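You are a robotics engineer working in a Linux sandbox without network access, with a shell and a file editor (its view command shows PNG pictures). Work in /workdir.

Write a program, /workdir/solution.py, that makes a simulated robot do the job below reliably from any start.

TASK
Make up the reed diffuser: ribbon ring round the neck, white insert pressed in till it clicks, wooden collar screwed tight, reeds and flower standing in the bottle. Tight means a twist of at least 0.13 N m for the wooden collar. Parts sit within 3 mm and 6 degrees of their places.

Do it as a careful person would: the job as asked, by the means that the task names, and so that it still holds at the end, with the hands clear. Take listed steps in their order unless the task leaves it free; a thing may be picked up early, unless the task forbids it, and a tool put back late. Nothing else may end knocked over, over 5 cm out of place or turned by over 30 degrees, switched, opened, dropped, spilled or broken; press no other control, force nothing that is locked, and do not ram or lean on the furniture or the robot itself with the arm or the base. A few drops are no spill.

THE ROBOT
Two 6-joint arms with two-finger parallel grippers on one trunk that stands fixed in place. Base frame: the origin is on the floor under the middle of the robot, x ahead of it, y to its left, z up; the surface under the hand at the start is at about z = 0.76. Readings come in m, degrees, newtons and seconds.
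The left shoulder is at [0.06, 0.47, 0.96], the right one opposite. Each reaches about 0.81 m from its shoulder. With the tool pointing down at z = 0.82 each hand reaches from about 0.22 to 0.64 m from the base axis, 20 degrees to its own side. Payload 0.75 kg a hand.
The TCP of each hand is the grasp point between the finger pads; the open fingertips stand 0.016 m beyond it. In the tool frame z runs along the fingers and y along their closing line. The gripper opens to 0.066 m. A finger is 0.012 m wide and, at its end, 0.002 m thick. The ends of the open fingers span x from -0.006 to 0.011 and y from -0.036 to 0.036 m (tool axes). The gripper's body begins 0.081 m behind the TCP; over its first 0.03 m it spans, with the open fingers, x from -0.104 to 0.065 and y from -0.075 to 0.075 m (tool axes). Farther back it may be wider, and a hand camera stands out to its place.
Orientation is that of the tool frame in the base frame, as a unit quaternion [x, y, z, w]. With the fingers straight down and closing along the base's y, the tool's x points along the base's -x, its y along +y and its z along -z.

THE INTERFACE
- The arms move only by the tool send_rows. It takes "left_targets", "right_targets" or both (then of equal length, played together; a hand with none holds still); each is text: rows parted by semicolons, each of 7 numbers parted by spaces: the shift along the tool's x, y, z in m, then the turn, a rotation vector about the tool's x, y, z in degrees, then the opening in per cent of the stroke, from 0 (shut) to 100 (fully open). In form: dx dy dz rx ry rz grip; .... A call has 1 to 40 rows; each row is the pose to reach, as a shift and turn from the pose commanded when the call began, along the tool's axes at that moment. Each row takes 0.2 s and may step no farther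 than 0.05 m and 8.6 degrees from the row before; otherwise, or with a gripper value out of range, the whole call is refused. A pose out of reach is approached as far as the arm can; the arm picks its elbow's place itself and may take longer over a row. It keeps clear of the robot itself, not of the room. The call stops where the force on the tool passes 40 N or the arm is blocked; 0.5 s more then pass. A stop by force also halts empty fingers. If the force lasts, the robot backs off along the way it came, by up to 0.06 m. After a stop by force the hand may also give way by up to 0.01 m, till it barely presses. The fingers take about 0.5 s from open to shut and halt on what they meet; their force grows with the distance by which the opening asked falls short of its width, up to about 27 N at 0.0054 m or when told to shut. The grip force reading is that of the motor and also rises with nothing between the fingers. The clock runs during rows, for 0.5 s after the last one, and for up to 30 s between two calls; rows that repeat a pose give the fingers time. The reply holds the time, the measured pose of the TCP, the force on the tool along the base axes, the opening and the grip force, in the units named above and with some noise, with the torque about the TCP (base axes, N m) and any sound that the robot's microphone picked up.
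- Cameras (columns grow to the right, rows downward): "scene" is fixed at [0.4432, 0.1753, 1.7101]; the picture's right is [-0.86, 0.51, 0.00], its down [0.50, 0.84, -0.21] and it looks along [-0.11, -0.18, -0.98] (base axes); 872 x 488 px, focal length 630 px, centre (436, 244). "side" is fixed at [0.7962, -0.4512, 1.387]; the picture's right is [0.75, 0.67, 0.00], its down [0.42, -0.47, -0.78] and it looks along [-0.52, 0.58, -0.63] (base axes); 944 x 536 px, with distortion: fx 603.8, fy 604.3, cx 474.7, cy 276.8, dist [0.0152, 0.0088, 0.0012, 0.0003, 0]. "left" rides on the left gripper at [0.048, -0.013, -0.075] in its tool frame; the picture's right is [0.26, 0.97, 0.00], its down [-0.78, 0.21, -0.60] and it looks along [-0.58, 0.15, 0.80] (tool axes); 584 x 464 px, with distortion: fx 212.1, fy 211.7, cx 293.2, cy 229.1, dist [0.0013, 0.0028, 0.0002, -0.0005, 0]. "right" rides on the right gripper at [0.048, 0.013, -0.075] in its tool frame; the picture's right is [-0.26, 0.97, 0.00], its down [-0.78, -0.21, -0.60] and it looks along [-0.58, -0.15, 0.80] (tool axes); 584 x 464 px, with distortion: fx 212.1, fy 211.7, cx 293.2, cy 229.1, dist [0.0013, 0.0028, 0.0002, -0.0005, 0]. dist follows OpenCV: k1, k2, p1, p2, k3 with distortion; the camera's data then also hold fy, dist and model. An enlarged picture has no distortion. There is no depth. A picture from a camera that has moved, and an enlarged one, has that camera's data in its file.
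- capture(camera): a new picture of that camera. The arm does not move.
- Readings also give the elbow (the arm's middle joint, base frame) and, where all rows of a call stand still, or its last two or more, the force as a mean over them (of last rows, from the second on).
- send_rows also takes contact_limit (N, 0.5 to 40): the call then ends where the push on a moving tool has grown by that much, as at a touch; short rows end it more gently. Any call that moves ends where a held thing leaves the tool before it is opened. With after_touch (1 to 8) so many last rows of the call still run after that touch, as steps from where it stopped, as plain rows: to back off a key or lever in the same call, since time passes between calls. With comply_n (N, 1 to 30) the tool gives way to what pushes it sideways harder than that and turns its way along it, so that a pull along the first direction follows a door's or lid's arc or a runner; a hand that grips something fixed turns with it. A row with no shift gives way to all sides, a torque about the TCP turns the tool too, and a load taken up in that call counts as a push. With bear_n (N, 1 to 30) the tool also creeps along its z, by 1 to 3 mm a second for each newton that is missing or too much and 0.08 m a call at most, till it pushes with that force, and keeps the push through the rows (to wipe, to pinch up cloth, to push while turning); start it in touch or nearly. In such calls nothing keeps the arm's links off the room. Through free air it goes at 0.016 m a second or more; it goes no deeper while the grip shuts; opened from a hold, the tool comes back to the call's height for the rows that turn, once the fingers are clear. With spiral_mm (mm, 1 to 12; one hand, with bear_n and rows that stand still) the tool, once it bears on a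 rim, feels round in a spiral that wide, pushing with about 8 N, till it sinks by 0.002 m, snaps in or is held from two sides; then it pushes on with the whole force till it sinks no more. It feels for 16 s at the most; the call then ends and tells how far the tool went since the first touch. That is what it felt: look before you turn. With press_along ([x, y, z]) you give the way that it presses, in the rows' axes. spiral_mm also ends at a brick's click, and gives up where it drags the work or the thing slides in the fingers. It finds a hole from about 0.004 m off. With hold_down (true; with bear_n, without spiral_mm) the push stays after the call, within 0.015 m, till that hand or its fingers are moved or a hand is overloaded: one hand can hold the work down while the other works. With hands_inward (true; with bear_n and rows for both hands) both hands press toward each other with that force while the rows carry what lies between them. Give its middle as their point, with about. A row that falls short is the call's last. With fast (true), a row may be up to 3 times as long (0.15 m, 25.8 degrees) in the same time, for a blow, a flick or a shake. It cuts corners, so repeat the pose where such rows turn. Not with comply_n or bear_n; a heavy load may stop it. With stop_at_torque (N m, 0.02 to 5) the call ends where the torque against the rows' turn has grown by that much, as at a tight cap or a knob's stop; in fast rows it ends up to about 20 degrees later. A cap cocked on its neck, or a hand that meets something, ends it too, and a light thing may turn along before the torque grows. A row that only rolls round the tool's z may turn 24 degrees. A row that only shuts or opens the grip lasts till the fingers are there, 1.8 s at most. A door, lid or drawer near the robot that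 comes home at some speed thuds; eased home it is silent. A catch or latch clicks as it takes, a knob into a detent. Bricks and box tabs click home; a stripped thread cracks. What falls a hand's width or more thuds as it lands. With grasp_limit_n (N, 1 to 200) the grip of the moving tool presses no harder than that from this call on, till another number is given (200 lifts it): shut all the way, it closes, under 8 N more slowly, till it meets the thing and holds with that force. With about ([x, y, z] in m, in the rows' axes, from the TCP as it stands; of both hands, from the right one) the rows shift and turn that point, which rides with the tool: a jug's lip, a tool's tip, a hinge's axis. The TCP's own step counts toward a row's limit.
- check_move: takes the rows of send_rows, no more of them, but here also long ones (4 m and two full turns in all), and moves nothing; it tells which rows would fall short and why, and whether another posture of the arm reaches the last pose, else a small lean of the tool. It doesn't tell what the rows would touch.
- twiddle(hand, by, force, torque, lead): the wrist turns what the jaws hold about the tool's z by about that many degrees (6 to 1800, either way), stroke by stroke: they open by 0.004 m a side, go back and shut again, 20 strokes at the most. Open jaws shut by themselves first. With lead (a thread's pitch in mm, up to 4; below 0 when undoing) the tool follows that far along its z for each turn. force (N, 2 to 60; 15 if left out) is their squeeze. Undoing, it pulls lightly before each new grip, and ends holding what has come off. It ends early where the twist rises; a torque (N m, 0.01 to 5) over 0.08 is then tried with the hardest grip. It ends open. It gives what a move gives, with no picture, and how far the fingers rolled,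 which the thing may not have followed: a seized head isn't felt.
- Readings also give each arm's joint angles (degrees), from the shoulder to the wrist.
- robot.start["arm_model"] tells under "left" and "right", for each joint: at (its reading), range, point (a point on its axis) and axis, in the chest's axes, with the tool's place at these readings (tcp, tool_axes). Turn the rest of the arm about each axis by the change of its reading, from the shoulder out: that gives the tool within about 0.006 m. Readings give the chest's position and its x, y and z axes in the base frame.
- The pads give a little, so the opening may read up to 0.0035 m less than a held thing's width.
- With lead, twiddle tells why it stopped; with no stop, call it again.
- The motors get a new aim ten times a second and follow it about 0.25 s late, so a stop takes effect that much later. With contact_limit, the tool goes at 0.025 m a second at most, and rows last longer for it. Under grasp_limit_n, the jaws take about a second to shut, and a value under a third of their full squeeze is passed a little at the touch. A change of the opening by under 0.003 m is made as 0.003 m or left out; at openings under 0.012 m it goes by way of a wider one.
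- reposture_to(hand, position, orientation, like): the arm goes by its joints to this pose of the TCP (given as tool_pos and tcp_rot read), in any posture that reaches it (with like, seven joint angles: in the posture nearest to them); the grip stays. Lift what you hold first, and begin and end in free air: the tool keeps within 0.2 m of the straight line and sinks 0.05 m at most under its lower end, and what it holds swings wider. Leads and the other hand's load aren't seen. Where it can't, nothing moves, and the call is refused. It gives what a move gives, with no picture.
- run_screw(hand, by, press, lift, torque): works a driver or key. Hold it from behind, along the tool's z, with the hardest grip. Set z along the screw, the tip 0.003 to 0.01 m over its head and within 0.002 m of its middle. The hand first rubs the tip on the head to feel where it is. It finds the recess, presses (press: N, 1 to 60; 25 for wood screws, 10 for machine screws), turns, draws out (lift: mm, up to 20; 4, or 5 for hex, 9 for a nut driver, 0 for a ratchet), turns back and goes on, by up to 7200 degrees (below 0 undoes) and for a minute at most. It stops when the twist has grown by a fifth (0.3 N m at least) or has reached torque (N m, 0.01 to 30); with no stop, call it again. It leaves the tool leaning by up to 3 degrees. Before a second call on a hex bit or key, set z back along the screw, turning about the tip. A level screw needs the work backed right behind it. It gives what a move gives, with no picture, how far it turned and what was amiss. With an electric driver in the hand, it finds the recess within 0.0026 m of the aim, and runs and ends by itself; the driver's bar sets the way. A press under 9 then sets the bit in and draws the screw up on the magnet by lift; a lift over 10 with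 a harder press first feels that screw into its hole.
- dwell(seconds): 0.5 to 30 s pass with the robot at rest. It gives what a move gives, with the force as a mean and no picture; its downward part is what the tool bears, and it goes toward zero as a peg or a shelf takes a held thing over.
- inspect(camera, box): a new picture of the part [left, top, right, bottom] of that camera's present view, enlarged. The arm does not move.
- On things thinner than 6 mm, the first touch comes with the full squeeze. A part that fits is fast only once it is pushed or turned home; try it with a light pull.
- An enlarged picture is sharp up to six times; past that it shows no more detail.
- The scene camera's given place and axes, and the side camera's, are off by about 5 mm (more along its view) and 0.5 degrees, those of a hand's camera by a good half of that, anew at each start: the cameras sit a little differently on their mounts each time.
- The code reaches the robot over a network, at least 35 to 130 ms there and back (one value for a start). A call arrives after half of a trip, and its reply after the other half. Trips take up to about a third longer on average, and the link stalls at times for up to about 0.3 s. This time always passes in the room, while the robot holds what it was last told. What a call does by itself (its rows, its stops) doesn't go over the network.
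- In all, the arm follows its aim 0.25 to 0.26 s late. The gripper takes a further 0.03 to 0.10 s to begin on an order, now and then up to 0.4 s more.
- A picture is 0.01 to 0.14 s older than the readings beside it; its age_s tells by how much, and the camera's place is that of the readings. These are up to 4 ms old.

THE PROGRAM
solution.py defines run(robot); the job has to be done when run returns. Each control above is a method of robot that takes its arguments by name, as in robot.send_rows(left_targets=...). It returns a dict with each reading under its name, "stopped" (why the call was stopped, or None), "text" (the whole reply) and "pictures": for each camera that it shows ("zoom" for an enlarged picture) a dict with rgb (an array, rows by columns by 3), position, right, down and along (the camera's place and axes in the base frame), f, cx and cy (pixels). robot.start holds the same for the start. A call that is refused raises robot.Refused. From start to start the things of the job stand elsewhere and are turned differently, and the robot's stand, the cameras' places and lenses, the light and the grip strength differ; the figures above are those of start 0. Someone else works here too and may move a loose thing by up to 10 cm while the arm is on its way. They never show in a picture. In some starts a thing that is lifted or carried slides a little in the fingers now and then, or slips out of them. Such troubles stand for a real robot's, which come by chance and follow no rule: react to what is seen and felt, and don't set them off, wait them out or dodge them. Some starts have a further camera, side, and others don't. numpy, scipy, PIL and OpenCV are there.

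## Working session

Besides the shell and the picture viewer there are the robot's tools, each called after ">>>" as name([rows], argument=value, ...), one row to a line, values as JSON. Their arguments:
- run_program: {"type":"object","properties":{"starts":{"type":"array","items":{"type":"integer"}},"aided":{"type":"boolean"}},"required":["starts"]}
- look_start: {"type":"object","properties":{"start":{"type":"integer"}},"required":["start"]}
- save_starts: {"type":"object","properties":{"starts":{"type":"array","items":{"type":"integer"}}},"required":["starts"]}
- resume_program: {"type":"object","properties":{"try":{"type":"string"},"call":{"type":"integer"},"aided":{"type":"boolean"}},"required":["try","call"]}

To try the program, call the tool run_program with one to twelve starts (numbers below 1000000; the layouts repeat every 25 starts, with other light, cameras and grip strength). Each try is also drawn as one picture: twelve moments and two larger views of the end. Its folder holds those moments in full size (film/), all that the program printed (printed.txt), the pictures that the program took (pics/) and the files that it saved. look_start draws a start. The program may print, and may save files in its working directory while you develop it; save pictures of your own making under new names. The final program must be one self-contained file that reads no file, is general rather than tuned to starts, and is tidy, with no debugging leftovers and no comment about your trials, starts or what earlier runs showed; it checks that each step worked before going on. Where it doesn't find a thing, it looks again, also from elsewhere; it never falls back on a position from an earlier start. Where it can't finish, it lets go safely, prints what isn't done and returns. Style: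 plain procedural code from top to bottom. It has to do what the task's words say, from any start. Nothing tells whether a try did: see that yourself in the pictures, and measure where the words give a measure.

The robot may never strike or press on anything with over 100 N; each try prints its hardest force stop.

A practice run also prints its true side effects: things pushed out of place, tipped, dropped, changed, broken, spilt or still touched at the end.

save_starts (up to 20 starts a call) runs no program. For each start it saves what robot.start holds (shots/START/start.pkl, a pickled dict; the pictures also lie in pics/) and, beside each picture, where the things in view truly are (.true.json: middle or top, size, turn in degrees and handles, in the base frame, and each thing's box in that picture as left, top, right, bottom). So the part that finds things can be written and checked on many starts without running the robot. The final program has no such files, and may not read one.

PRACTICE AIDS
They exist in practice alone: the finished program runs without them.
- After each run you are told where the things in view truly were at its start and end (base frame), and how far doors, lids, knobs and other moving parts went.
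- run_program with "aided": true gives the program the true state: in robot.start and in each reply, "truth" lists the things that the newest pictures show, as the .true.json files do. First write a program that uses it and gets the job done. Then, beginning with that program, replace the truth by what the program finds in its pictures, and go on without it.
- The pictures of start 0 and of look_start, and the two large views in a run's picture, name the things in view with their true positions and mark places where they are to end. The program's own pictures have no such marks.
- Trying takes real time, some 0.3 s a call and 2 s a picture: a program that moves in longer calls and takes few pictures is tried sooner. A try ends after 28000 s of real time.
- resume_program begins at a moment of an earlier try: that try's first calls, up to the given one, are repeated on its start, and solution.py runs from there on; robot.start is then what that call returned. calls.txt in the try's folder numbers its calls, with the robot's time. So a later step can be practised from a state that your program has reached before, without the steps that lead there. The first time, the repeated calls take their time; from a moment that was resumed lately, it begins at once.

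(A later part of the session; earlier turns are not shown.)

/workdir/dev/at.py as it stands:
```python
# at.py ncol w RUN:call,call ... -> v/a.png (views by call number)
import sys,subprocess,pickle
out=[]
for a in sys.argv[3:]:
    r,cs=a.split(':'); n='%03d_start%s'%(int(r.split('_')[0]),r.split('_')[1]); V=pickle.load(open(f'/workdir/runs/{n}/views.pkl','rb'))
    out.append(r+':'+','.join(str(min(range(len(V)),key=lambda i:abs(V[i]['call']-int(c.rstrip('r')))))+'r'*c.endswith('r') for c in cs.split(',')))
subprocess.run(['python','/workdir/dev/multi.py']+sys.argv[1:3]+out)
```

>>> run_program(starts=[77,78,80,81,85,86,87,90,92,93,94,114], aided=true)

```text
start 77: the program ran to its end; ended at 945 s after 756 calls; force stops 0; side effects: none; picture: runs/083_start77/film.png
truly, at the start (base frame, m): diffuser bottle middle [0.442, 0.08, 0.819], turned 37.0 degrees; ribbon ring middle [0.345, 0.209, 0.764], turned -168.0 degrees; reed middle [0.308, 0.047, 0.859], turned -89.0 degrees; reed middle [0.31, -0.028, 0.859], turned -89.0 degrees; reed middle [0.36, 0.049, 0.859], turned -89.0 degrees; wood flower middle [0.446, 0.246, 0.771], turned -168.0 degrees; neck insert middle [0.391, -0.13, 0.766], turned 104.0 degrees; wooden collar middle [0.249, 0.109, 0.772], turned 96.0 degrees; reed block middle [0.335, 0.01, 0.777], turned -89.0 degrees; fern gift bow middle [0.603, 0.291, 0.986], turned -88.0 degrees; fern gift bag front handle middle [0.621, 0.295, 1.003], turned -88.0 degrees; 35 dollar hang tag middle [0.392, 0.348, 0.76], turned 175.0 degrees; clear cap middle [0.65, 0.259, 0.934], turned -86.0 degrees; 50 dollar hang tag middle [0.449, 0.343, 0.76], turned 178.0 degrees; fern gift bag back handle middle [0.667, 0.3, 1.009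], turned -90.0 degrees; 25 dollar hang tag middle [0.238, 0.387, 0.76], turned 177.0 degrees
truly, at the end (base frame, m): diffuser bottle middle [0.44, 0.083, 0.819], turned 35.0 degrees; ribbon ring middle [0.439, 0.086, 0.856], turned -151.0 degrees; reed middle [0.442, 0.079, 0.866], turned -152.0 degrees; reed middle [0.445, 0.083, 0.866], turned -177.0 degrees; reed middle [0.441, 0.086, 0.866], turned -159.0 degrees; wood flower middle [0.443, 0.083, 0.888], turned 122.0 degrees; neck insert middle [0.44, 0.083, 0.874], turned -28.0 degrees; wooden collar middle [0.44, 0.083, 0.875], turned 174.0 degrees; fern gift bow middle [0.603, 0.291, 0.986], turned -88.0 degrees; 25 dollar hang tag middle [0.238, 0.387, 0.76], turned 177.0 degrees; fern gift bag front handle middle [0.621, 0.295, 1.003], turned -88.0 degrees; 35 dollar hang tag middle [0.392, 0.348, 0.76], turned 175.0 degrees; fern gift bag back handle middle [0.667, 0.3, 1.009], turned -90.0 degrees; 50 dollar hang tag middle [0.449, 0.343, 0.76], turned 178.0 degrees; bottle cap middle [0.644, 0.333, 0.914], turned -83.0 degrees; tape backing middle [0.524, -0.336, 0.76], its own corners [[0.56, -0.316, 0.76], [0.486, -0.32, 0.76], [0.488, -0.356, 0.76], [0.563, -0.352, 0.76]], 100% lying open
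end 944.5 756

start 78: the program ran to its end; ended at 1033 s after 774 calls; force stops 0; side effects: none; picture: runs/083_start78/film.png
truly, at the start (base frame, m): diffuser bottle middle [0.407, 0.048, 0.819], turned 131.0 degrees; ribbon ring middle [0.565, -0.2, 0.764], turned -129.0 degrees; reed middle [0.439, -0.097, 0.859], turned -90.0 degrees; reed middle [0.439, -0.173, 0.859], turned -90.0 degrees; reed middle [0.491, -0.097, 0.859], turned -90.0 degrees; wood flower middle [0.392, -0.219, 0.768], turned 70.0 degrees; neck insert middle [0.518, 0.173, 0.766], turned -140.0 degrees; wooden collar middle [0.58, -0.107, 0.772], turned 11.0 degrees; 25 dollar hang tag middle [0.388, 0.237, 0.76], turned 177.0 degrees; 35 dollar hang tag middle [0.445, 0.237, 0.76], turned 180.0 degrees; 50 dollar hang tag middle [0.502, 0.237, 0.76], turned -177.0 degrees; reed block middle [0.465, -0.135, 0.777], turned -90.0 degrees; fern gift bow middle [0.753, 0.141, 0.986], turned -88.0 degrees; fern gift bag front handle middle [0.771, 0.145, 1.003], turned -88.0 degrees; packed bath pouf middle [0.746, 0.167, 0.815], turned -86.0 degrees; bottle cap middle [0.794, 0.184, 0.914], turned -83.0 degrees
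truly, at the end (base frame, m): diffuser bottle middle [0.399, 0.046, 0.819], turned 133.0 degrees; ribbon ring middle [0.397, 0.044, 0.856], turned -47.0 degrees; reed middle [0.403, 0.044, 0.866], turned -117.0 degrees; reed middle [0.402, 0.049, 0.866], turned 146.0 degrees; reed middle [0.395, 0.048, 0.867], turned 161.0 degrees; wood flower middle [0.398, 0.046, 0.89], turned -154.0 degrees; neck insert middle [0.399, 0.046, 0.874], turned -160.0 degrees; wooden collar middle [0.399, 0.046, 0.875], turned 47.0 degrees; 25 dollar hang tag middle [0.388, 0.237, 0.76], turned 177.0 degrees
end 1032.6 774

start 80: the program ran to its end; ended at 952 s after 782 calls; force stops 0; side effects: none; picture: runs/083_start80/film.png
truly, at the start (base frame, m): diffuser bottle middle [0.392, 0.064, 0.819], turned -24.0 degrees; ribbon ring middle [0.448, -0.183, 0.764], turned -112.0 degrees; reed middle [0.3, -0.128, 0.859], turned -81.0 degrees; reed middle [0.311, -0.202, 0.859], turned -81.0 degrees; reed middle [0.351, -0.12, 0.859], turned -81.0 degrees; wood flower middle [0.269, 0.028, 0.768], turned 151.0 degrees; neck insert middle [0.461, -0.086, 0.766], turned 145.0 degrees; wooden collar middle [0.438, 0.139, 0.772], turned -162.0 degrees; reed block middle [0.331, -0.161, 0.777], turned -81.0 degrees; 25 dollar hang tag middle [0.288, 0.237, 0.76], turned 177.0 degrees; 35 dollar hang tag middle [0.345, 0.237, 0.76], turned 180.0 degrees; 50 dollar hang tag middle [0.402, 0.237, 0.76], turned -177.0 degrees; fern gift bow middle [0.653, 0.141, 0.986], turned -88.0 degrees; fern gift bag front handle middle [0.671, 0.145, 1.003], turned -88.0 degrees; fern gift bag back handle middle [0.717, 0.15, 1.009], turned -90.0 degrees; clear cap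 middle [0.7, 0.109, 0.934], turned -85.0 degrees
truly, at the end (base frame, m): diffuser bottle middle [0.391, 0.067, 0.819], turned -23.0 degrees; ribbon ring middle [0.391, 0.063, 0.856], turned 10.0 degrees; reed middle [0.393, 0.062, 0.866], turned -56.0 degrees; reed middle [0.393, 0.07, 0.867], turned 126.0 degrees; reed middle [0.395, 0.066, 0.866], turned 116.0 degrees; wood flower middle [0.392, 0.061, 0.888], turned 61.0 degrees; neck insert middle [0.391, 0.067, 0.874], turned 56.0 degrees; wooden collar middle [0.391, 0.067, 0.875], turned -130.0 degrees; tape backing middle [0.574, -0.486, 0.76], its own corners [[0.61, -0.466, 0.76], [0.536, -0.47, 0.76], [0.538, -0.506, 0.76], [0.613, -0.502, 0.76]], 100% lying open; 35 dollar hang tag middle [0.345, 0.237, 0.76], turned 180.0 degrees; 25 dollar hang tag middle [0.288, 0.237, 0.76], turned 177.0 degrees; 50 dollar hang tag middle [0.402, 0.237, 0.76], turned -177.0 degrees
end 952.2 782

start 81: the program ran to its end; ended at 859 s after 716 calls; force stops 0; side effects: none; picture: runs/083_start81/film.png
truly, at the start (base frame, m): diffuser bottle middle [0.383, 0.117, 0.819], turned -62.0 degrees; ribbon ring middle [0.44, 0.237, 0.764], turned -108.0 degrees; reed middle [0.432, -0.006, 0.859], turned -118.0 degrees; reed middle [0.397, -0.072, 0.859], turned -118.0 degrees; reed middle [0.478, -0.03, 0.859], turned -118.0 degrees; wood flower middle [0.448, 0.022, 0.772], turned 77.0 degrees; neck insert middle [0.291, -0.083, 0.766], turned -175.0 degrees; wooden collar middle [0.348, 0.192, 0.772], turned 165.0 degrees; reed block middle [0.437, -0.051, 0.777], turned -118.0 degrees; 25 dollar hang tag middle [0.288, 0.337, 0.76], turned 177.0 degrees; 35 dollar hang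 tag middle [0.345, 0.337, 0.76], turned 180.0 degrees; fern gift bow middle [0.653, 0.241, 0.986], turned -88.0 degrees; 50 dollar hang tag middle [0.402, 0.337, 0.76], turned -177.0 degrees; fern gift bag front handle middle [0.671, 0.245, 1.003], turned -88.0 degrees
truly, at the end (base frame, m): diffuser bottle middle [0.381, 0.122, 0.819], turned -62.0 degrees; ribbon ring middle [0.379, 0.125, 0.856], turned -129.0 degrees; reed middle [0.385, 0.119, 0.866], turned -114.0 degrees; reed middle [0.386, 0.124, 0.867], turned -169.0 degrees; reed middle [0.382, 0.123, 0.866], turned -153.0 degrees; wood flower middle [0.376, 0.118, 0.888], turned 169.0 degrees; neck insert middle [0.381, 0.122, 0.874], turned -152.0 degrees; wooden collar middle [0.381, 0.122, 0.875], turned -159.0 degrees; 35 dollar hang tag middle [0.345, 0.337, 0.76], turned 180.0 degrees; 25 dollar hang tag middle [0.288, 0.337, 0.76], turned 177.0 degrees; 50 dollar hang tag middle [0.402, 0.337, 0.76], turned -177.0 degrees; fern gift bow middle [0.653, 0.241, 0.986], turned -88.0 degrees; fern gift bag front handle middle [0.671, 0.245, 1.003], turned -88.0 degrees; tape backing middle [0.574, -0.386, 0.76], its own corners [[0.61, -0.366, 0.76], [0.536, -0.37, 0.76], [0.538, -0.406, 0.76], [0.613, -0.402, 0.76]], 100% lying open
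end 858.5 716

start 85: the program ran to its end; ended at 948 s after 799 calls; force stops 0; side effects: none; picture: runs/083_start85/film.png
truly, at the start (base frame, m): diffuser bottle middle [0.481, -0.008, 0.819], turned -59.0 degrees; ribbon ring middle [0.343, -0.029, 0.764], turned 79.0 degrees; reed middle [0.415, -0.133, 0.859], turned -91.0 degrees; reed middle [0.415, -0.208, 0.859], turned -91.0 degrees; reed middle [0.467, -0.133, 0.859], turned -91.0 degrees; wood flower middle [0.579, -0.283, 0.772], turned 151.0 degrees; neck insert middle [0.282, -0.038, 0.766], turned -138.0 degrees; wooden collar middle [0.287, -0.136, 0.772], turned -133.0 degrees; 25 dollar hang tag middle [0.288, 0.137, 0.76], turned 177.0 degrees; 35 dollar hang tag middle [0.345, 0.137, 0.76], turned 180.0 degrees; 50 dollar hang tag middle [0.402, 0.137, 0.76], turned -177.0 degrees; reed block middle [0.441, -0.171, 0.777], turned -91.0 degrees; fern gift bow middle [0.653, 0.041, 0.986], turned -88.0 degrees; fern gift bag front handle middle [0.671, 0.045, 1.003], turned -88.0 degrees; fern gift bag back handle middle [0.717, 0.05, 1.009], turned -90.0 degrees; packed bath pouf middle [0.646, 0.067, 0.815], turned -86.0 degrees
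truly, at the end (base frame, m): diffuser bottle middle [0.444, -0.04, 0.819], turned -30.0 degrees; ribbon ring middle [0.447, -0.039, 0.856], turned 91.0 degrees; reed middle [0.443, -0.041, 0.866], turned -65.0 degrees; reed middle [0.448, -0.041, 0.867], turned 101.0 degrees; reed middle [0.446, -0.037, 0.866], turned 114.0 degrees; wood flower middle [0.442, -0.034, 0.889], turned 101.0 degrees; neck insert middle [0.444, -0.04, 0.874], turned -144.0 degrees; wooden collar middle [0.444, -0.04, 0.875], turned -168.0 degrees; tape backing middle [0.574, -0.586, 0.76], its own corners [[0.61, -0.566, 0.76], [0.536, -0.57, 0.76], [0.538, -0.606, 0.76], [0.613, -0.602, 0.76]], 100% lying open
end 948.4 799

start 86: the program ran to its end; ended at 1186 s after 916 calls; force stops 0; side effects: none; picture: runs/083_start86/film.png
truly, at the start (base frame, m): diffuser bottle middle [0.439, 0.058, 0.819], turned -175.0 degrees; ribbon ring middle [0.349, 0.101, 0.764], turned -93.0 degrees; reed middle [0.354, -0.026, 0.859], turned -76.0 degrees; reed middle [0.372, -0.098, 0.859], turned -76.0 degrees; reed middle [0.404, -0.013, 0.859], turned -76.0 degrees; wood flower middle [0.426, -0.216, 0.772], turned 118.0 degrees; neck insert middle [0.289, 0.054, 0.766], turned -56.0 degrees; wooden collar middle [0.467, 0.155, 0.772], turned -180.0 degrees; reed block middle [0.388, -0.056, 0.777], turned -76.0 degrees; 35 dollar hang tag middle [0.345, 0.237, 0.76], turned 180.0 degrees; 50 dollar hang tag middle [0.403, 0.237, 0.76], turned -177.0 degrees; 25 dollar hang tag middle [0.288, 0.237, 0.76], turned 177.0 degrees; fern gift bow middle [0.653, 0.141, 0.986], turned -88.0 degrees; fern gift bag front handle middle [0.671, 0.145, 1.003], turned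 -88.0 degrees; fern gift bag back handle middle [0.717, 0.15, 1.009], turned -90.0 degrees; bottle cap middle [0.694, 0.183, 0.914], turned -83.0 degrees
truly, at the end (base frame, m): diffuser bottle middle [0.381, 0.145, 0.819], turned -157.0 degrees; ribbon ring middle [0.379, 0.146, 0.856], turned -121.0 degrees; reed middle [0.382, 0.147, 0.866], turned 55.0 degrees; reed middle [0.385, 0.144, 0.866], turned -161.0 degrees; reed middle [0.382, 0.14, 0.866], turned -15.0 degrees; wood flower middle [0.381, 0.151, 0.888], turned 130.0 degrees; neck insert middle [0.381, 0.145, 0.874], turned -7.0 degrees; wooden collar middle [0.381, 0.145, 0.875], turned -93.0 degrees; tape backing middle [0.574, -0.486, 0.76], its own corners [[0.61, -0.466, 0.76], [0.536, -0.47, 0.76], [0.538, -0.506, 0.76], [0.613, -0.502, 0.76]], 100% lying open; 35 dollar hang tag middle [0.345, 0.237, 0.76], turned 180.0 degrees; 25 dollar hang tag middle [0.288, 0.237, 0.76], turned 177.0 degrees; 50 dollar hang tag middle [0.403, 0.237, 0.76], turned -177.0 degrees
Trouble: the collar isn't where it was.
Trouble: the bottle isn't where it was.
end 1185.7 916

start 87: the program ran to its end; ended at 888 s after 689 calls; force stops 0; side effects: none; picture: runs/083_start87/film.png
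truly, at the start (base frame, m): diffuser bottle middle [0.358, 0.033, 0.819], turned -54.0 degrees; ribbon ring middle [0.425, -0.094, 0.764], turned -51.0 degrees; reed middle [0.284, -0.046, 0.859], turned -87.0 degrees; reed middle [0.289, -0.121, 0.859], turned -87.0 degrees; reed middle [0.336, -0.043, 0.859], turned -87.0 degrees; wood flower middle [0.335, -0.2, 0.771], turned -87.0 degrees; neck insert middle [0.432, 0.021, 0.766], turned -172.0 degrees; wooden collar middle [0.417, 0.13, 0.772], turned -68.0 degrees; fern gift bow middle [0.603, 0.191, 0.986], turned -88.0 degrees; reed block middle [0.312, -0.082, 0.777], turned -87.0 degrees; fern gift bag front handle middle [0.621, 0.195, 1.003], turned -88.0 degrees; 50 dollar hang tag middle [0.352, 0.287, 0.76], turned -177.0 degrees; fern gift bag back handle middle [0.667, 0.2, 1.009], turned -90.0 degrees; 35 dollar hang tag middle [0.295, 0.287, 0.76], turned 180.0 degrees; bottle cap middle [0.644, 0.234, 0.914], turned -83.0 degrees; packed bath pouf middle [0.596, 0.217, 0.815], turned -86.0 degrees
truly, at the end (base frame, m): diffuser bottle middle [0.36, 0.031, 0.819], turned -48.0 degrees; ribbon ring middle [0.358, 0.027, 0.856], turned -24.0 degrees; reed middle [0.357, 0.035, 0.867], turned -57.0 degrees; reed middle [0.364, 0.029, 0.866], turned 3.0 degrees; reed middle [0.357, 0.027, 0.867], turned -165.0 degrees; wood flower middle [0.361, 0.031, 0.89], turned 47.0 degrees; neck insert middle [0.36, 0.031, 0.874], turned -75.0 degrees; wooden collar middle [0.36, 0.031, 0.875], turned -65.0 degrees; 50 dollar hang tag middle [0.352, 0.287, 0.76], turned -177.0 degrees; tape backing middle [0.524, -0.436, 0.76], its own corners [[0.56, -0.416, 0.76], [0.486, -0.42, 0.76], [0.488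, -0.456, 0.76], [0.563, -0.452, 0.76]], 100% lying open; 35 dollar hang tag middle [0.295, 0.287, 0.76], turned 180.0 degrees; 25 dollar hang tag middle [0.238, 0.287, 0.76], turned 177.0 degrees; fern gift bow middle [0.603, 0.191, 0.986], turned -88.0 degrees; fern gift bag front handle middle [0.621, 0.195, 1.003], turned -88.0 degrees
end 888.1 689

start 90: the program ran to its end; ended at 1972 s after 1187 calls; force stops 0; side effects: rd flower on the floor; picture: runs/083_start90/film.png
truly, at the start (base frame, m): diffuser bottle middle [0.371, 0.121, 0.819], turned 86.0 degrees; ribbon ring middle [0.371, 0.237, 0.764], turned -16.0 degrees; reed middle [0.433, 0.121, 0.859], turned -86.0 degrees; reed middle [0.437, 0.046, 0.859], turned -86.0 degrees; reed middle [0.485, 0.124, 0.859], turned -86.0 degrees; wood flower middle [0.464, 0.299, 0.771], turned -165.0 degrees; neck insert middle [0.576, 0.146, 0.766], turned 162.0 degrees; wooden collar middle [0.566, 0.067, 0.772], turned 44.0 degrees; reed block middle [0.461, 0.085, 0.777], turned -86.0 degrees; 25 dollar hang tag middle [0.388, 0.437, 0.76], turned 177.0 degrees; 35 dollar hang tag middle [0.445, 0.437, 0.76], turned 180.0 degrees; 50 dollar hang tag middle [0.503, 0.437, 0.76], turned -177.0 degrees; fern gift bow middle [0.753, 0.341, 0.986], turned -88.0 degrees
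truly, at the end (base frame, m): diffuser bottle middle [0.385, -0.017, 0.819], turned 22.0 degrees; ribbon ring middle [0.388, -0.02, 0.856], turned 60.0 degrees; reed middle [0.386, -0.016, 0.866], turned 53.0 degrees; reed middle [0.388, -0.02, 0.866], turned -124.0 degrees; reed middle [0.384, -0.02, 0.865], turned 70.0 degrees; wood flower middle [0.223, -0.104, 0.046], turned -58.0 degrees; neck insert middle [0.385, -0.017, 0.874], turned 110.0 degrees; wooden collar middle [0.385, -0.017, 0.875], turned 59.0 degrees; 25 dollar hang tag middle [0.388, 0.437, 0.76], turned 177.0 degrees; 35 dollar hang tag middle [0.445, 0.437, 0.76], turned 180.0 degrees; 50 dollar hang tag middle [0.503, 0.437, 0.76], turned -177.0 degrees
Trouble: the hand missed the reed.
Trouble: the flower has slipped in the fingers.
Trouble: the flower isn't to be seen.
Trouble: the flower isn't to be seen.
Trouble: no hand gets at the flower.
Trouble: the flower isn't to be seen.
Trouble: the flower isn't to be seen.
Trouble: the flower isn't to be seen.
Trouble: the flower isn't to be seen.
Trouble: the flower isn't to be seen.
Trouble: the flower isn't to be seen.
FAILED the flower
end 1972.0 1187

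start 92: the program ran to its end; ended at 926 s after 739 calls; force stops 0; side effects: none; picture: runs/083_start92/film.png
truly, at the start (base frame, m): diffuser bottle middle [0.27, 0.05, 0.819], turned 137.0 degrees; ribbon ring middle [0.471, 0.111, 0.764], turned -15.0 degrees; reed middle [0.365, -0.04, 0.859], turned -104.0 degrees; reed middle [0.348, -0.113, 0.859], turned -104.0 degrees; reed middle [0.416, -0.052, 0.859], turned -104.0 degrees; wood flower middle [0.399, -0.288, 0.772], turned 70.0 degrees; neck insert middle [0.394, 0.038, 0.766], turned 73.0 degrees; wooden collar middle [0.447, 0.042, 0.772], turned -177.0 degrees; 50 dollar hang tag middle [0.402, 0.237, 0.76], turned -177.0 degrees; 35 dollar hang tag middle [0.345, 0.237, 0.76], turned 180.0 degrees; 25 dollar hang tag middle [0.288, 0.237, 0.76], turned 177.0 degrees; fern gift bow middle [0.653, 0.141, 0.986], turned -88.0 degrees; reed block middle [0.382, -0.082, 0.777], turned -104.0 degrees; fern gift bag front handle middle [0.671, 0.145, 1.003], turned -88.0 degrees; bottle cap middle [0.694, 0.184, 0.914], turned -83.0 degrees; packed bath pouf middle [0.646, 0.167, 0.815], turned -86.0 degrees
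truly, at the end (base frame, m): diffuser bottle middle [0.269, 0.05, 0.819], turned 137.0 degrees; ribbon ring middle [0.27, 0.047, 0.856], turned 18.0 degrees; reed middle [0.27, 0.046, 0.867], turned -74.0 degrees; reed middle [0.27, 0.054, 0.866], turned -150.0 degrees; reed middle [0.265, 0.053, 0.867], turned -93.0 degrees; wood flower middle [0.269, 0.051, 0.89], turned -151.0 degrees; neck insert middle [0.269, 0.05, 0.874], turned 161.0 degrees; wooden collar middle [0.269, 0.05, 0.875], turned -171.0 degrees; tape backing middle [0.574, -0.486, 0.76], its own corners [[0.61, -0.466, 0.76], [0.536, -0.47, 0.76], [0.538, -0.506, 0.76], [0.613, -0.502, 0.76]], 100% lying open; 35 dollar hang tag middle [0.345, 0.237, 0.76], turned 180.0 degrees; 25 dollar hang tag middle [0.288, 0.237, 0.76], turned 177.0 degrees; 50 dollar hang tag middle [0.402, 0.237, 0.76], turned -177.0 degrees
end 926.2 739

start 93: the program ran to its end; ended at 1144 s after 937 calls; force stops 0; side effects: none; picture: runs/083_start93/film.png
truly, at the start (base frame, m): diffuser bottle middle [0.542, -0.044, 0.819], turned -102.0 degrees; ribbon ring middle [0.462, 0.237, 0.764], turned 162.0 degrees; reed middle [0.349, 0.054, 0.859], turned -93.0 degrees; reed middle [0.345, -0.021, 0.859], turned -93.0 degrees; reed middle [0.4, 0.051, 0.859], turned -93.0 degrees; wood flower middle [0.547, 0.148, 0.772], turned 167.0 degrees; neck insert middle [0.343, -0.093, 0.766], turned 38.0 degrees; wooden collar middle [0.458, 0.151, 0.772], turned 27.0 degrees; reed block middle [0.372, 0.015, 0.777], turned -93.0 degrees; 25 dollar hang tag middle [0.338, 0.387, 0.76], turned 177.0 degrees; 35 dollar hang tag middle [0.395, 0.387, 0.76], turned 180.0 degrees; 50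 dollar hang tag middle [0.452, 0.387, 0.76], turned -177.0 degrees; fern gift bow middle [0.703, 0.291, 0.986], turned -88.0 degrees; fern gift bag front handle middle [0.721, 0.295, 1.003], turned -88.0 degrees
truly, at the end (base frame, m): diffuser bottle middle [0.474, -0.075, 0.819], turned -102.0 degrees; ribbon ring middle [0.472, -0.077, 0.856], turned -33.0 degrees; reed middle [0.472, -0.078, 0.866], turned -18.0 degrees; reed middle [0.478, -0.072, 0.866], turned -31.0 degrees; reed middle [0.477, -0.076, 0.866], turned -13.0 degrees; wood flower middle [0.471, -0.077, 0.889], turned -16.0 degrees; neck insert middle [0.474, -0.075, 0.874], turned 117.0 degrees; wooden collar middle [0.474, -0.075, 0.875], turned 62.0 degrees; 25 dollar hang tag middle [0.338, 0.387, 0.76], turned 177.0 degrees; 35 dollar hang tag middle [0.395, 0.387, 0.76], turned 180.0 degrees; 50 dollar hang tag middle [0.452, 0.387, 0.76], turned -177.0 degrees; fern gift bow middle [0.703, 0.291, 0.986], turned -88.0 degrees
Trouble: the bottle isn't where it was.
end 1144.0 937

start 94: the program ran to its end; ended at 1563 s after 1164 calls; force stops 0; side effects: none; picture: runs/083_start94/film.png
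truly, at the start (base frame, m): diffuser bottle middle [0.519, -0.043, 0.819], turned -174.0 degrees; ribbon ring middle [0.335, -0.283, 0.764], turned 133.0 degrees; reed middle [0.402, -0.115, 0.859], turned -97.0 degrees; reed middle [0.393, -0.19, 0.859], turned -97.0 degrees; reed middle [0.453, -0.122, 0.859], turned -97.0 degrees; wood flower middle [0.506, -0.268, 0.771], turned 163.0 degrees; neck insert middle [0.527, 0.034, 0.766], turned -66.0 degrees; wooden collar middle [0.42, -0.003, 0.772], turned -127.0 degrees; 25 dollar hang tag middle [0.338, 0.187, 0.76], turned 177.0 degrees; 35 dollar hang tag middle [0.395, 0.187, 0.76], turned 180.0 degrees; reed block middle [0.423, -0.156, 0.777], turned -97.0 degrees; 50 dollar hang tag middle [0.452, 0.187, 0.76], turned -177.0 degrees; fern gift bow middle [0.703, 0.091, 0.986], turned -88.0 degrees; fern gift bag front handle middle [0.721, 0.095, 1.003], turned -88.0 degrees
truly, at the end (base frame, m): diffuser bottle middle [0.344, 0.041, 0.819], turned -148.0 degrees; ribbon ring middle [0.343, 0.044, 0.856], turned -155.0 degrees; reed middle [0.34, 0.043, 0.866], turned -32.0 degrees; reed middle [0.348, 0.043, 0.867], turned 131.0 degrees; reed middle [0.344, 0.044, 0.866], turned -77.0 degrees; wood flower middle [0.339, 0.042, 0.888], turned 159.0 degrees; neck insert middle [0.344, 0.041, 0.874], turned -21.0 degrees; wooden collar middle [0.344, 0.041, 0.875], turned 168.0 degrees
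Trouble: the right hand was stopped in row 1 (right hand): the held thing left the tool; the commanded pose is now the measured one.
Trouble: the hand missed the reed.
Trouble: the reed isn't where it was.
Trouble: the reed isn't where it was.
Trouble: the reed isn't where it was.
Trouble: the reed isn't where it was.
Trouble: the reed isn't where it was.
Trouble: the reed isn't where it was.
end 1563.1 1164

start 114: the program ran to its end; ended at 884 s after 723 calls; force stops 0; side effects: none; picture: runs/083_start114/film.png
truly, at the start (base frame, m): diffuser bottle middle [0.464, 0.028, 0.819], turned -180.0 degrees; ribbon ring middle [0.473, 0.098, 0.764], turned -121.0 degrees; reed middle [0.36, -0.126, 0.859], turned -93.0 degrees; reed middle [0.356, -0.201, 0.859], turned -93.0 degrees; reed middle [0.412, -0.129, 0.859], turned -93.0 degrees; wood flower middle [0.332, -0.033, 0.771], turned -42.0 degrees; neck insert middle [0.402, 0.109, 0.766], turned 106.0 degrees; wooden collar middle [0.488, -0.085, 0.772], turned 90.0 degrees; reed block middle [0.384, -0.165, 0.777], turned -93.0 degrees; 35 dollar hang tag middle [0.345, 0.237, 0.76], turned 180.0 degrees; 25 dollar hang tag middle [0.288, 0.237, 0.76], turned 177.0 degrees; 50 dollar hang tag middle [0.403, 0.237, 0.76], turned -177.0 degrees; fern gift bow middle [0.653, 0.141, 0.986], turned -88.0 degrees; fern gift bag front handle middle [0.671, 0.145, 1.003], turned -88.0 degrees; packed bath pouf middle [0.646, 0.167, 0.815], turned -86.0 degrees; clear cap middle [0.7, 0.109, 0.934], turned -86.0 degrees
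truly, at the end (base frame, m): diffuser bottle middle [0.416, -0.022, 0.819], turned -179.0 degrees; ribbon ring middle [0.415, -0.02, 0.856], turned -130.0 degrees; reed middle [0.413, -0.019, 0.866], turned -119.0 degrees; reed middle [0.418, -0.018, 0.866], turned -137.0 degrees; reed middle [0.42, -0.026, 0.867], turned -112.0 degrees; wood flower middle [0.413, -0.021, 0.89], turned -143.0 degrees; neck insert middle [0.416, -0.022, 0.874], turned 103.0 degrees; wooden collar middle [0.416, -0.022, 0.875], turned -100.0 degrees; 35 dollar hang tag middle [0.345, 0.237, 0.76], turned 180.0 degrees; tape backing middle [0.574, -0.486, 0.76], its own corners [[0.61, -0.466, 0.76], [0.536, -0.47, 0.76], [0.538, -0.506, 0.76], [0.613, -0.502, 0.76]], 100% lying open; 25 dollar hang tag middle [0.288, 0.237, 0.76], turned 177.0 degrees; 50 dollar hang tag middle [0.403, 0.237, 0.76], turned -177.0 degrees
end 884.5 723
```

```bash
cd /workdir; awk '/STEP the flower/,0' runs/083_start90/out.txt | grep -vE " (TRUE (ring|insert|collar|bottle|reeds|block)) " | cut -c1-190 | head -60; echo; grep -B12 -A8 "missed the reed" runs/083_start90/out.txt | cut -c1-170 | grep -vE "TRUE (ring|insert|collar|bottle)"
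```

```text
 899.8 c689 STEP the flower
 899.8 c689 take flower left [ 16.  32. 101.  -1.  54. -56.] 8 1.82 0.178
 909.0 c690    travel left 0 2 [ 16.  22. 101.  -1.  54. -56.] [0.221 0.05 ]
 911.8 c692    seen flower [ 1.  -0.7 -0.1]
 912.9 c693    line_up [ 7.2 -3.2 -0. ] [-0.5 -0.7 -0.3]
 914.6 c694    line_up [-5.9  1.8 -0. ] [0.1 1.  0.5]
 916.0 c695    line_up [-1.1 -0.6 -0. ] [ 0.1 -0.3 -0.2]
 920.2 c699    at stick True [ 0.8 -1.5  0.4]
 922.7 c700    opening 0.0017
 922.7 c700    lift [39. 40. 43. 43. 42. 39. 33. 30. 35. 40.]
 924.3 c701 entry flower left [ 77.  42.  63. -91.  83. -78.] 1.83
 925.1 c702    travel left 2 3 [ 77.  31.  63. -91.  83. -78.] [0.072 0.03 ]
 931.9 c703    vantages 196 [0.86 1.25] 0.79 [[0.14, -0.14, 0.13], [-0.03, -0.2, 0.11]]
 931.9 c703    travel right 0 2 [ 21.  15. 104.  94.  81. -28.] [0.222 0.09 ]
 935.9 c705    watch 0.74 [-1.5  0.2  1.9] 0.83
 935.9 c705    travel right 0 2 [22. 34. 73. 90. 83. 85.] [0.088 0.092]
 939.8 c707    watch 0.8 [-6.   6.4 -8. ] 0.72
 939.8 c707    stick [[-20.3, -2.3, -0.2], [-7.8, -0.8, -0.1]]
 939.8 c707 TROUBLE the flower has slipped in the fingers
 939.8 c708    TRUE flower [0.369, -0.01, 1.096] yaw 74.0 tilt 8
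 939.8 c708 MARK t2
 941.7 c709    TEXT left heard: thud
 943.5 c710    TEXT left heard: thud, thud
 944.3 c711    travel left 0 2 [ -7. -29. 108.   3.  80.  -7.] [0.156 0.221]
 950.4 c713    travel right 0 2 [ -8. -28. 108.   2.  83.  -7.] [0.148 0.222]
 954.8 c716    survey bottle [ 0.3859 -0.0159  0.76  ] 
 954.8 c717    survey block [0.4605 0.0849 0.76  ] []
 954.8 c720    survey flower None None
 954.8 c720    travel left 0 2 [ 89. -38. 144. -78.  89. -59.] [0.221 0.181]
 966.9 c723    survey flower None None
 966.9 c723    travel left 0 2 [  5. -22. 110.  13.  61. -29.] [0.181 0.226]
 974.4 c725    survey flower None None
 974.4 c725    travel left 0 2 [70. 41. 33. -6. 98. 50.] [0.226 0.101]
 980.2 c729    survey flower None None
 980.2 c729    travel left 0 2 [ -7. -29. 108.   3.  80.  -7.] [0.101 0.221]
 986.8 c730    travel right 0 2 [  88.   33.   69.  -76.   51. -147.] [0.222 0.164]
 994.9 c734    survey flower None None
 994.9 c734    travel right 0 2 [ 97. -48. 142. -59.  82. -90.] [0.164 0.199]
1001.0 c737    survey flower None None
1001.0 c737    travel right 0 2 [  5. -32. 113.  20.  81. -19.] [0.199 0.218]
1009.2 c739    survey flower None None
1009.2 c739    travel right 0 2 [ -8. -28. 108.   2.  83.  -7.] [0.218 0.222]
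1013.1 c744    survey flower None None
1013.1 c744    travel left 0 2 [  85.  -51.  144.  -60.   83. -162.] [0.221 0.193]
1023.7 c746    survey flower None None
1023.7 c746    travel left 0 2 [ 15. -27. 110.  -3.  70.  -1.] [0.193 0.223]
1033.3 c748    survey flower None None
1033.3 c748    travel left 0 2 [ 73.  42.  36. -22.  81. 103.] [0.223 0.092]
1039.7 c750    survey flower None None
1039.7 c750    travel left 0 2 [ -7. -29. 108.   3.  80.  -7.] [0.092 0.221]
1045.7 c751    travel right 0 2 [103. -51. 142. -61. 109. -76.] [0.222 0.195]
1051.5 c753    survey flower None None
1051.5 c753    travel right 0 2 [ 14. -20. 109.  -0.  80. -52.] [0.195 0.211]
1057.3 c755    survey flower None None
1057.3 c755    travel right 0 2 [ 55.  45.  31.  -1.  65. 135.] [0.211 0.104]
1064.2 c760    survey flower None None
1064.2 c760    travel right 0 2 [ -8. -28. 108.   2.  83.  -7.] [0.104 0.222]
1070.7 c761 TROUBLE the flower isn't to be seen
1070.7 c762    TRUE flower [0.223, -0.104, 0.046] yaw -58.0 tilt 79
1070.7 c762 MARK t3

 862.6 c662    free bottle [0.385, -0.017, 0.819] 0 [([0.0, 1.0, 47.0], 9), ([3.0, -3.0, 47.0], 7), ([-2.0, -3.0, 47.0], 10)]
 862.6 c662    travel right 0 2 [ -8. -28. 108.   2.  83.  -7.] [0.121 0.222]
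 867.6 c663    travel left 0 2 [ -7. -29. 108.   3.  80.  -7.] [0.071 0.221]
 873.2 c666    survey block [0.4605 0.0849 0.76  ] [1]
 873.2 c666 take 1 left [29. 53. 52. 69. 92. 73.] 70 1.85 0.178
 877.1 c667    travel left 0 2 [29. 46. 52. 69. 92. 73.] [0.221 0.054]
 880.7 c669    block 1.0 127 [-0.3 -0.2 -0.5]
 880.7 c669    seen 1 [-0.4 -0.1  0. ]
 881.9 c670    line_up [ 1.8 -2.1  0. ] [-0.6  0.1  0.2]
 883.1 c671    line_up [0.3 0.4 0. ] [-0.  -0.3 -0.5]
 887.1 c675    at stick True [ 0.6 -0.6 -0.5]
 888.9 c676    opening 0.0003
 888.9 c676 TROUBLE the hand missed the reed
 888.9 c677    TRUE flower [0.464, 0.299, 0.771] yaw -165.0 tilt 85
 888.9 c677    TRUE reeds [([0.385, -0.016, 0.866], 9), ([0.388, -0.02, 0.866], 7), ([0.383, -0.02, 0.866], 10)]
 888.9 c677 MARK t1
 896.0 c682    travel left 0 2 [ -7. -29. 108.   3.  80.  -7.] [0.099 0.221]
```

```bash
cd /workdir && awk '/STEP the reeds/,0' runs/083_start94/out.txt | grep -vE " (feel|advance|line_up|righted|vantages|nudged|miss|watch|stick|through|MARK|TRUE (ring|insert|collar|bottle|flower|block)) |survey (bottle|flower)|travel" | cut -c1-170 | head -90
```

```text
 704.3 c580 STEP the reeds
 704.3 c580 take 0 right [ 14.  47.  64.  61. 110.  58.] 70 1.85 0.178
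 709.5 c583    block 0.83 123 [ 0.6  1.2 -2. ]
 709.5 c583    seen 0 [0.4 0.5 0. ]
 718.8 c591    opening 0.0
 718.8 c591 TROUBLE the hand missed the reed
 718.8 c592    TRUE reeds [([0.402, -0.115, 0.859], 1), ([0.393, -0.19, 0.859], 1), ([0.453, -0.122, 0.859], 1)]
 727.7 c600    survey block [ 0.424  -0.1528  0.76  ] [1, 2, 3]
 727.7 c601 take 3 right [ 68.  37.  83. -67.  89. -58.] 70 1.85 0.178
 740.6 c604    block 1.0 111 [-0.3  0.4 -0.5]
 740.6 c604    seen 3 [-0.2  0.5  0. ]
 750.4 c612    opening 0.0031
 757.9 c620    block 1.0 145 [ 0.6  0.8 -1.1]
 759.7 c621 entry reed right [ 75.  25.  78. -68.  55. -95.] 1.85
 827.4 c677    in bottle [0.344, 0.041, 0.819] 0 [([1.0, 2.0, 72.0], 10)]
 830.5 c680    free bottle [0.344, 0.041, 0.819] 0 [([1.0, 2.0, 46.0], 12)]
 837.1 c681 take 1 right [14. 30. 95. 67. 91. 51.] 70 1.85 0.178
 849.5 c685    block 1.0 144 [ 1.1  0.9 -0.2]
 849.5 c685    seen 1 [0.8 1.1 0. ]
 861.1 c694    opening 0.0015
 868.0 c702    block 1.0 108 [-1.2 -0.1 -1.3]
 869.9 c703 entry reed right [ 75.  25.  79. -70.  54. -93.] 1.85
 945.6 c757    in bottle [0.344, 0.041, 0.819] 0 [([0.0, 3.0, 47.0], 10), ([4.0, 3.0, 76.0], 7)]
 948.7 c760    free bottle [0.344, 0.041, 0.819] 0 [([0.0, 3.0, 47.0], 10), ([4.0, 0.0, 47.0], 8)]
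 952.2 c761 take 2 right [ 62.  40.  78. -69.  85. -63.] 70 1.85 0.178
 955.9 c764    block 1.0 85 [-1.2  0.3 -0.2]
 955.9 c764    seen 2 [-0.9  0.   0. ]
 965.2 c771    opening 0.0031
 972.7 c779    block 1.0 124 [-0.  -0.5 -0.8]
 974.5 c780 entry reed right [ 78.  35.  63. -69.  74. -93.] 1.85
1036.9 c834    in bottle [0.344, 0.041, 0.819] 0 [([0.0, 3.0, 46.0], 11), ([4.0, 0.0, 47.0], 8), ([0.0, -1.0, 67.0], 9)]
1040.0 c837    free bottle [0.344, 0.041, 0.819] 0 [([0.0, 3.0, 46.0], 11), ([4.0, 0.0, 47.0], 8), ([0.0, -2.0, 47.0], 9)]
1050.5 c841    survey block [ 0.4236 -0.1518  0.76  ] []
1050.5 c845    survey reed None None
1063.1 c850    survey reed None None
1072.7 c855    survey reed None None
1079.8 c860    survey reed None None
1095.1 c866    survey reed None None
1105.2 c871    survey reed None None
1110.0 c875    survey reed [0.4231 0.053  0.762 ] 
1116.8 c876 take reed left [  41.   59.   53.  -26.   47. -107.] 31 1.49 0.178
1123.7 c879 TROUBLE the reed isn't where it was
1123.7 c880    TRUE reeds [([0.344, 0.044, 0.865], 11), ([0.348, 0.041, 0.866], 8), ([0.344, 0.039, 0.866], 9)]
1134.0 c887    survey block [ 0.4237 -0.1518  0.76  ] []
1134.0 c890    survey block [ 0.4236 -0.1518  0.76  ] []
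1134.0 c894    survey reed None None
1149.1 c899    survey reed None None
1155.3 c904    survey reed None None
1162.9 c909    survey reed None None
1177.8 c915    survey reed None None
1186.7 c920    survey reed None None
1193.0 c924    survey reed [0.3937 0.0434 0.762 ] 
1199.1 c925 take reed left [  39.   61.   44.   -7.   60. -123.] 16 1.61 0.178
1205.1 c928 TROUBLE the reed isn't where it was
1205.1 c929    TRUE reeds [([0.344, 0.044, 0.865], 11), ([0.348, 0.041, 0.866], 8), ([0.344, 0.039, 0.866], 9)]
1214.6 c936    survey block [ 0.4236 -0.1518  0.76  ] []
1214.6 c939    survey block [ 0.4236 -0.1518  0.76  ] []
1214.6 c943    survey reed None None
1232.3 c947    survey reed [0.4487 0.1086 0.762 ] 
1242.0 c948 take reed left [  24.   61.   44.    5.   71. -123.] 4 1.83 0.178
1247.7 c951 TROUBLE the reed isn't where it was
1247.7 c952    TRUE reeds [([0.344, 0.044, 0.865], 11), ([0.348, 0.041, 0.866], 8), ([0.344, 0.039, 0.866], 9)]
1256.6 c959    survey block [ 0.4236 -0.1518  0.76  ] []
1256.6 c962    survey block [ 0.4236 -0.1518  0.76  ] []
1256.6 c966    survey reed None None
1270.4 c971    survey reed None None
1276.8 c975    survey reed [ 0.2487 -0.4232  0.762 ] 
1284.0 c976 take reed right [ 46.  17. 130.   9.  39. 130.] 6 1.81 0.178
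1288.8 c979 TROUBLE the reed isn't where it was
1288.8 c980    TRUE reeds [([0.344, 0.044, 0.865], 11), ([0.348, 0.041, 0.866], 8), ([0.344, 0.039, 0.866], 9)]
1296.8 c987    survey block [ 0.4236 -0.1518  0.76  ] []
1296.8 c990    survey block [ 0.4236 -0.1518  0.76  ] []
1296.8 c994    survey reed None None
1309.4 c999    survey reed None None
1315.8 c1003    survey reed [ 0.2391 -0.4804  0.762 ] 
1322.8 c1004 take reed right [ 38.  12. 139.  10.  35. 122.] 7 1.81 0.178
1327.4 c1007 TROUBLE the reed isn't where it was
1327.4 c1008    TRUE reeds [([0.344, 0.044, 0.865], 11), ([0.348, 0.041, 0.866], 8), ([0.344, 0.039, 0.866], 9)]
1335.1 c1015    survey block [ 0.4237 -0.1518  0.76  ] []
1335.1 c1018    survey block [ 0.4236 -0.1518  0.76  ] []
1335.1 c1022    survey reed None None
1350.3 c1027    survey reed None None
1358.9 c1031    survey reed [ 0.4604 -0.2967  0.762 ] 
1362.3 c1032 take reed right [  -0.   36.   93.    3.   51. -110.] 2 1.83 0.178
1367.0 c1035 TROUBLE the reed isn't where it was
1367.0 c1036    TRUE reeds [([0.344, 0.044, 0.865], 11), ([0.348, 0.041, 0.866], 8), ([0.344, 0.039, 0.866], 9)]
1375.2 c1043    survey block [ 0.4236 -0.1518  0.76  ] []
1375.2 c1046    survey block [ 0.4236 -0.1518  0.76  ] []
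1375.2 c1050    survey reed None None
1391.6 c1055    survey reed None None
```

```bash
cd /workdir && sed -n 699,711p runs/083_start90/calls.txt | cut -c1-260; grep -n "left the tool\|holding(" src/*.py; grep -n "^def send" -A45 src/p3_arm.py; grep -n "^def set_grip" -A22 src/p3_arm.py; python dev/at.py 2 600 83_90:705,707
```

```text
699 920.2 s send_rows
700 922.7 s send_rows
701 924.3 s send_rows
702 925.1 s send_rows
703 931.9 s send_rows
704 935.9 s send_rows
705 936.0 s inspect
706 939.8 s send_rows
707 939.8 s inspect
708 940.5 s capture
709 941.7 s send_rows
710 943.5 s send_rows
711 944.3 s send_rows
src/p6_parts.py:121:def holding(arm):
src/p6_parts.py:149:    arm.misses = 0 if holding(arm) else arm.misses + 1
src/p6_parts.py:287:    if not holding(arm) or found.match < GOOD_MATCH[found.name] - 0.1:
src/p9a_sticks.py:131:    if not holding(arm):
src/p9a_sticks.py:306:        if measure_stick(cell, arm, postures, 0.04) > 10 or not holding(arm):
src/p9b_job.py:92:    if arm.load and not holding(arm):
122:def send(cell, arm, path, **options):
123-    """Play a list of joint postures, one for each row."""
124-    for first in range(0, len(path), 40):
125-        part = np.array(path[first:first + 40], float)
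126-        origin, frame = links(arm, arm.aim, NO_ERRORS)[2:]
127-        places, axes = links(arm, part, NO_ERRORS)[2:]
128-        rows = np.c_[(places - origin) @ frame, Rotation.from_matrix(frame.T @ axes).as_rotvec(degrees=True),
129-                     np.full(len(part), arm.grip)]
130-        text = ";".join(" ".join(f"{value:.6f}" for value in row) for row in rows)
131-        reply = cell.robot.send_rows(**{arm.side + "_targets": text}, **options)
132-        arm.aim = part[-1]
133-        if note_reply(cell, arm, reply)["stopped"]:
134-            break
135-    return reply
136-
137-
138-def paced(arm, corners, pace=1.0):
139-    """Rows along a joint path that ease in and out at each corner."""
140-    rows = []
141-    for a, b in zip(corners, corners[1:]):
142-        fine = line(a, b, 60)
143-        places, axes = links(arm, fine, NO_ERRORS)[2:]
144-        turns = np.degrees(Rotation.from_matrix(np.swapaxes(axes[:-1], 1, 2) @ axes[1:]).magnitude())
145-        effort = np.max([norm(np.diff(places, axis=0)) / 0.042, turns / 8, np.abs(np.diff(fine, axis=0)).max(1) / 10], 0)
146-        effort = np.r_[0, np.cumsum(effort + 1e-9)] / pace
147-        speeds = np.array([0.4])
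148-        while speeds.sum() < effort[-1]:
149-            count = np.arange(1, len(speeds) + 2)
150-            speeds = np.minimum(1, 0.4 * np.minimum(count, count[::-1]))
151-        shares = np.interp(np.cumsum(speeds) / speeds.sum() * effort[-1], effort, np.linspace(0, 1, 60))
152-        rows += [a + share * (b - a) for share in shares]
153-    return rows
154-
155-
156-def follow(cell, arm, path, **options):
157-    reply = send(cell, arm, path, **options)
158-    if reply["stopped"]:
159-        raise RuntimeError(f"the {arm.side} hand was {reply['stopped']}")
160-
161-
162-def shift_joints(cell, arm, change, pace=0.6):
163-    follow(cell, arm, paced(arm, [arm.aim, arm.aim + change], pace))
164-
165-
166-def slide(cell, arm, shift, step=0.012):
167-    """Shift the commanded pose along a straight line, as far as it is in reach."""
187:def set_grip(cell, arm, width, force=200):
188-    arm.grip = float(np.clip(100 * width / STROKE, 0, 100))
189-    send(cell, arm, [arm.aim], grasp_limit_n=force)
190-
191-
192-def landing(arm, joints, point, height):
193-    """The posture in which the shoulder alone has brought a point of the tool to a height."""
194-    for _ in range(4):
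195-        places, axes = links(arm, np.array([joints, joints + RAISE]))[2:]
196-        here, above = (places + axes @ point)[:, 2]
197-        joints = joints + RAISE * (height - here) / (above - here)
198-    return joints
199-
200-
201-def point_at(arm, joints, point):
202-    place, axes = links(arm, joints)[2:]
203-    return place + axes @ point
204-
205-
206-def point_now(arm, point):
207-    return point_at(arm, exact_joints(arm), point)
208-
209-
```

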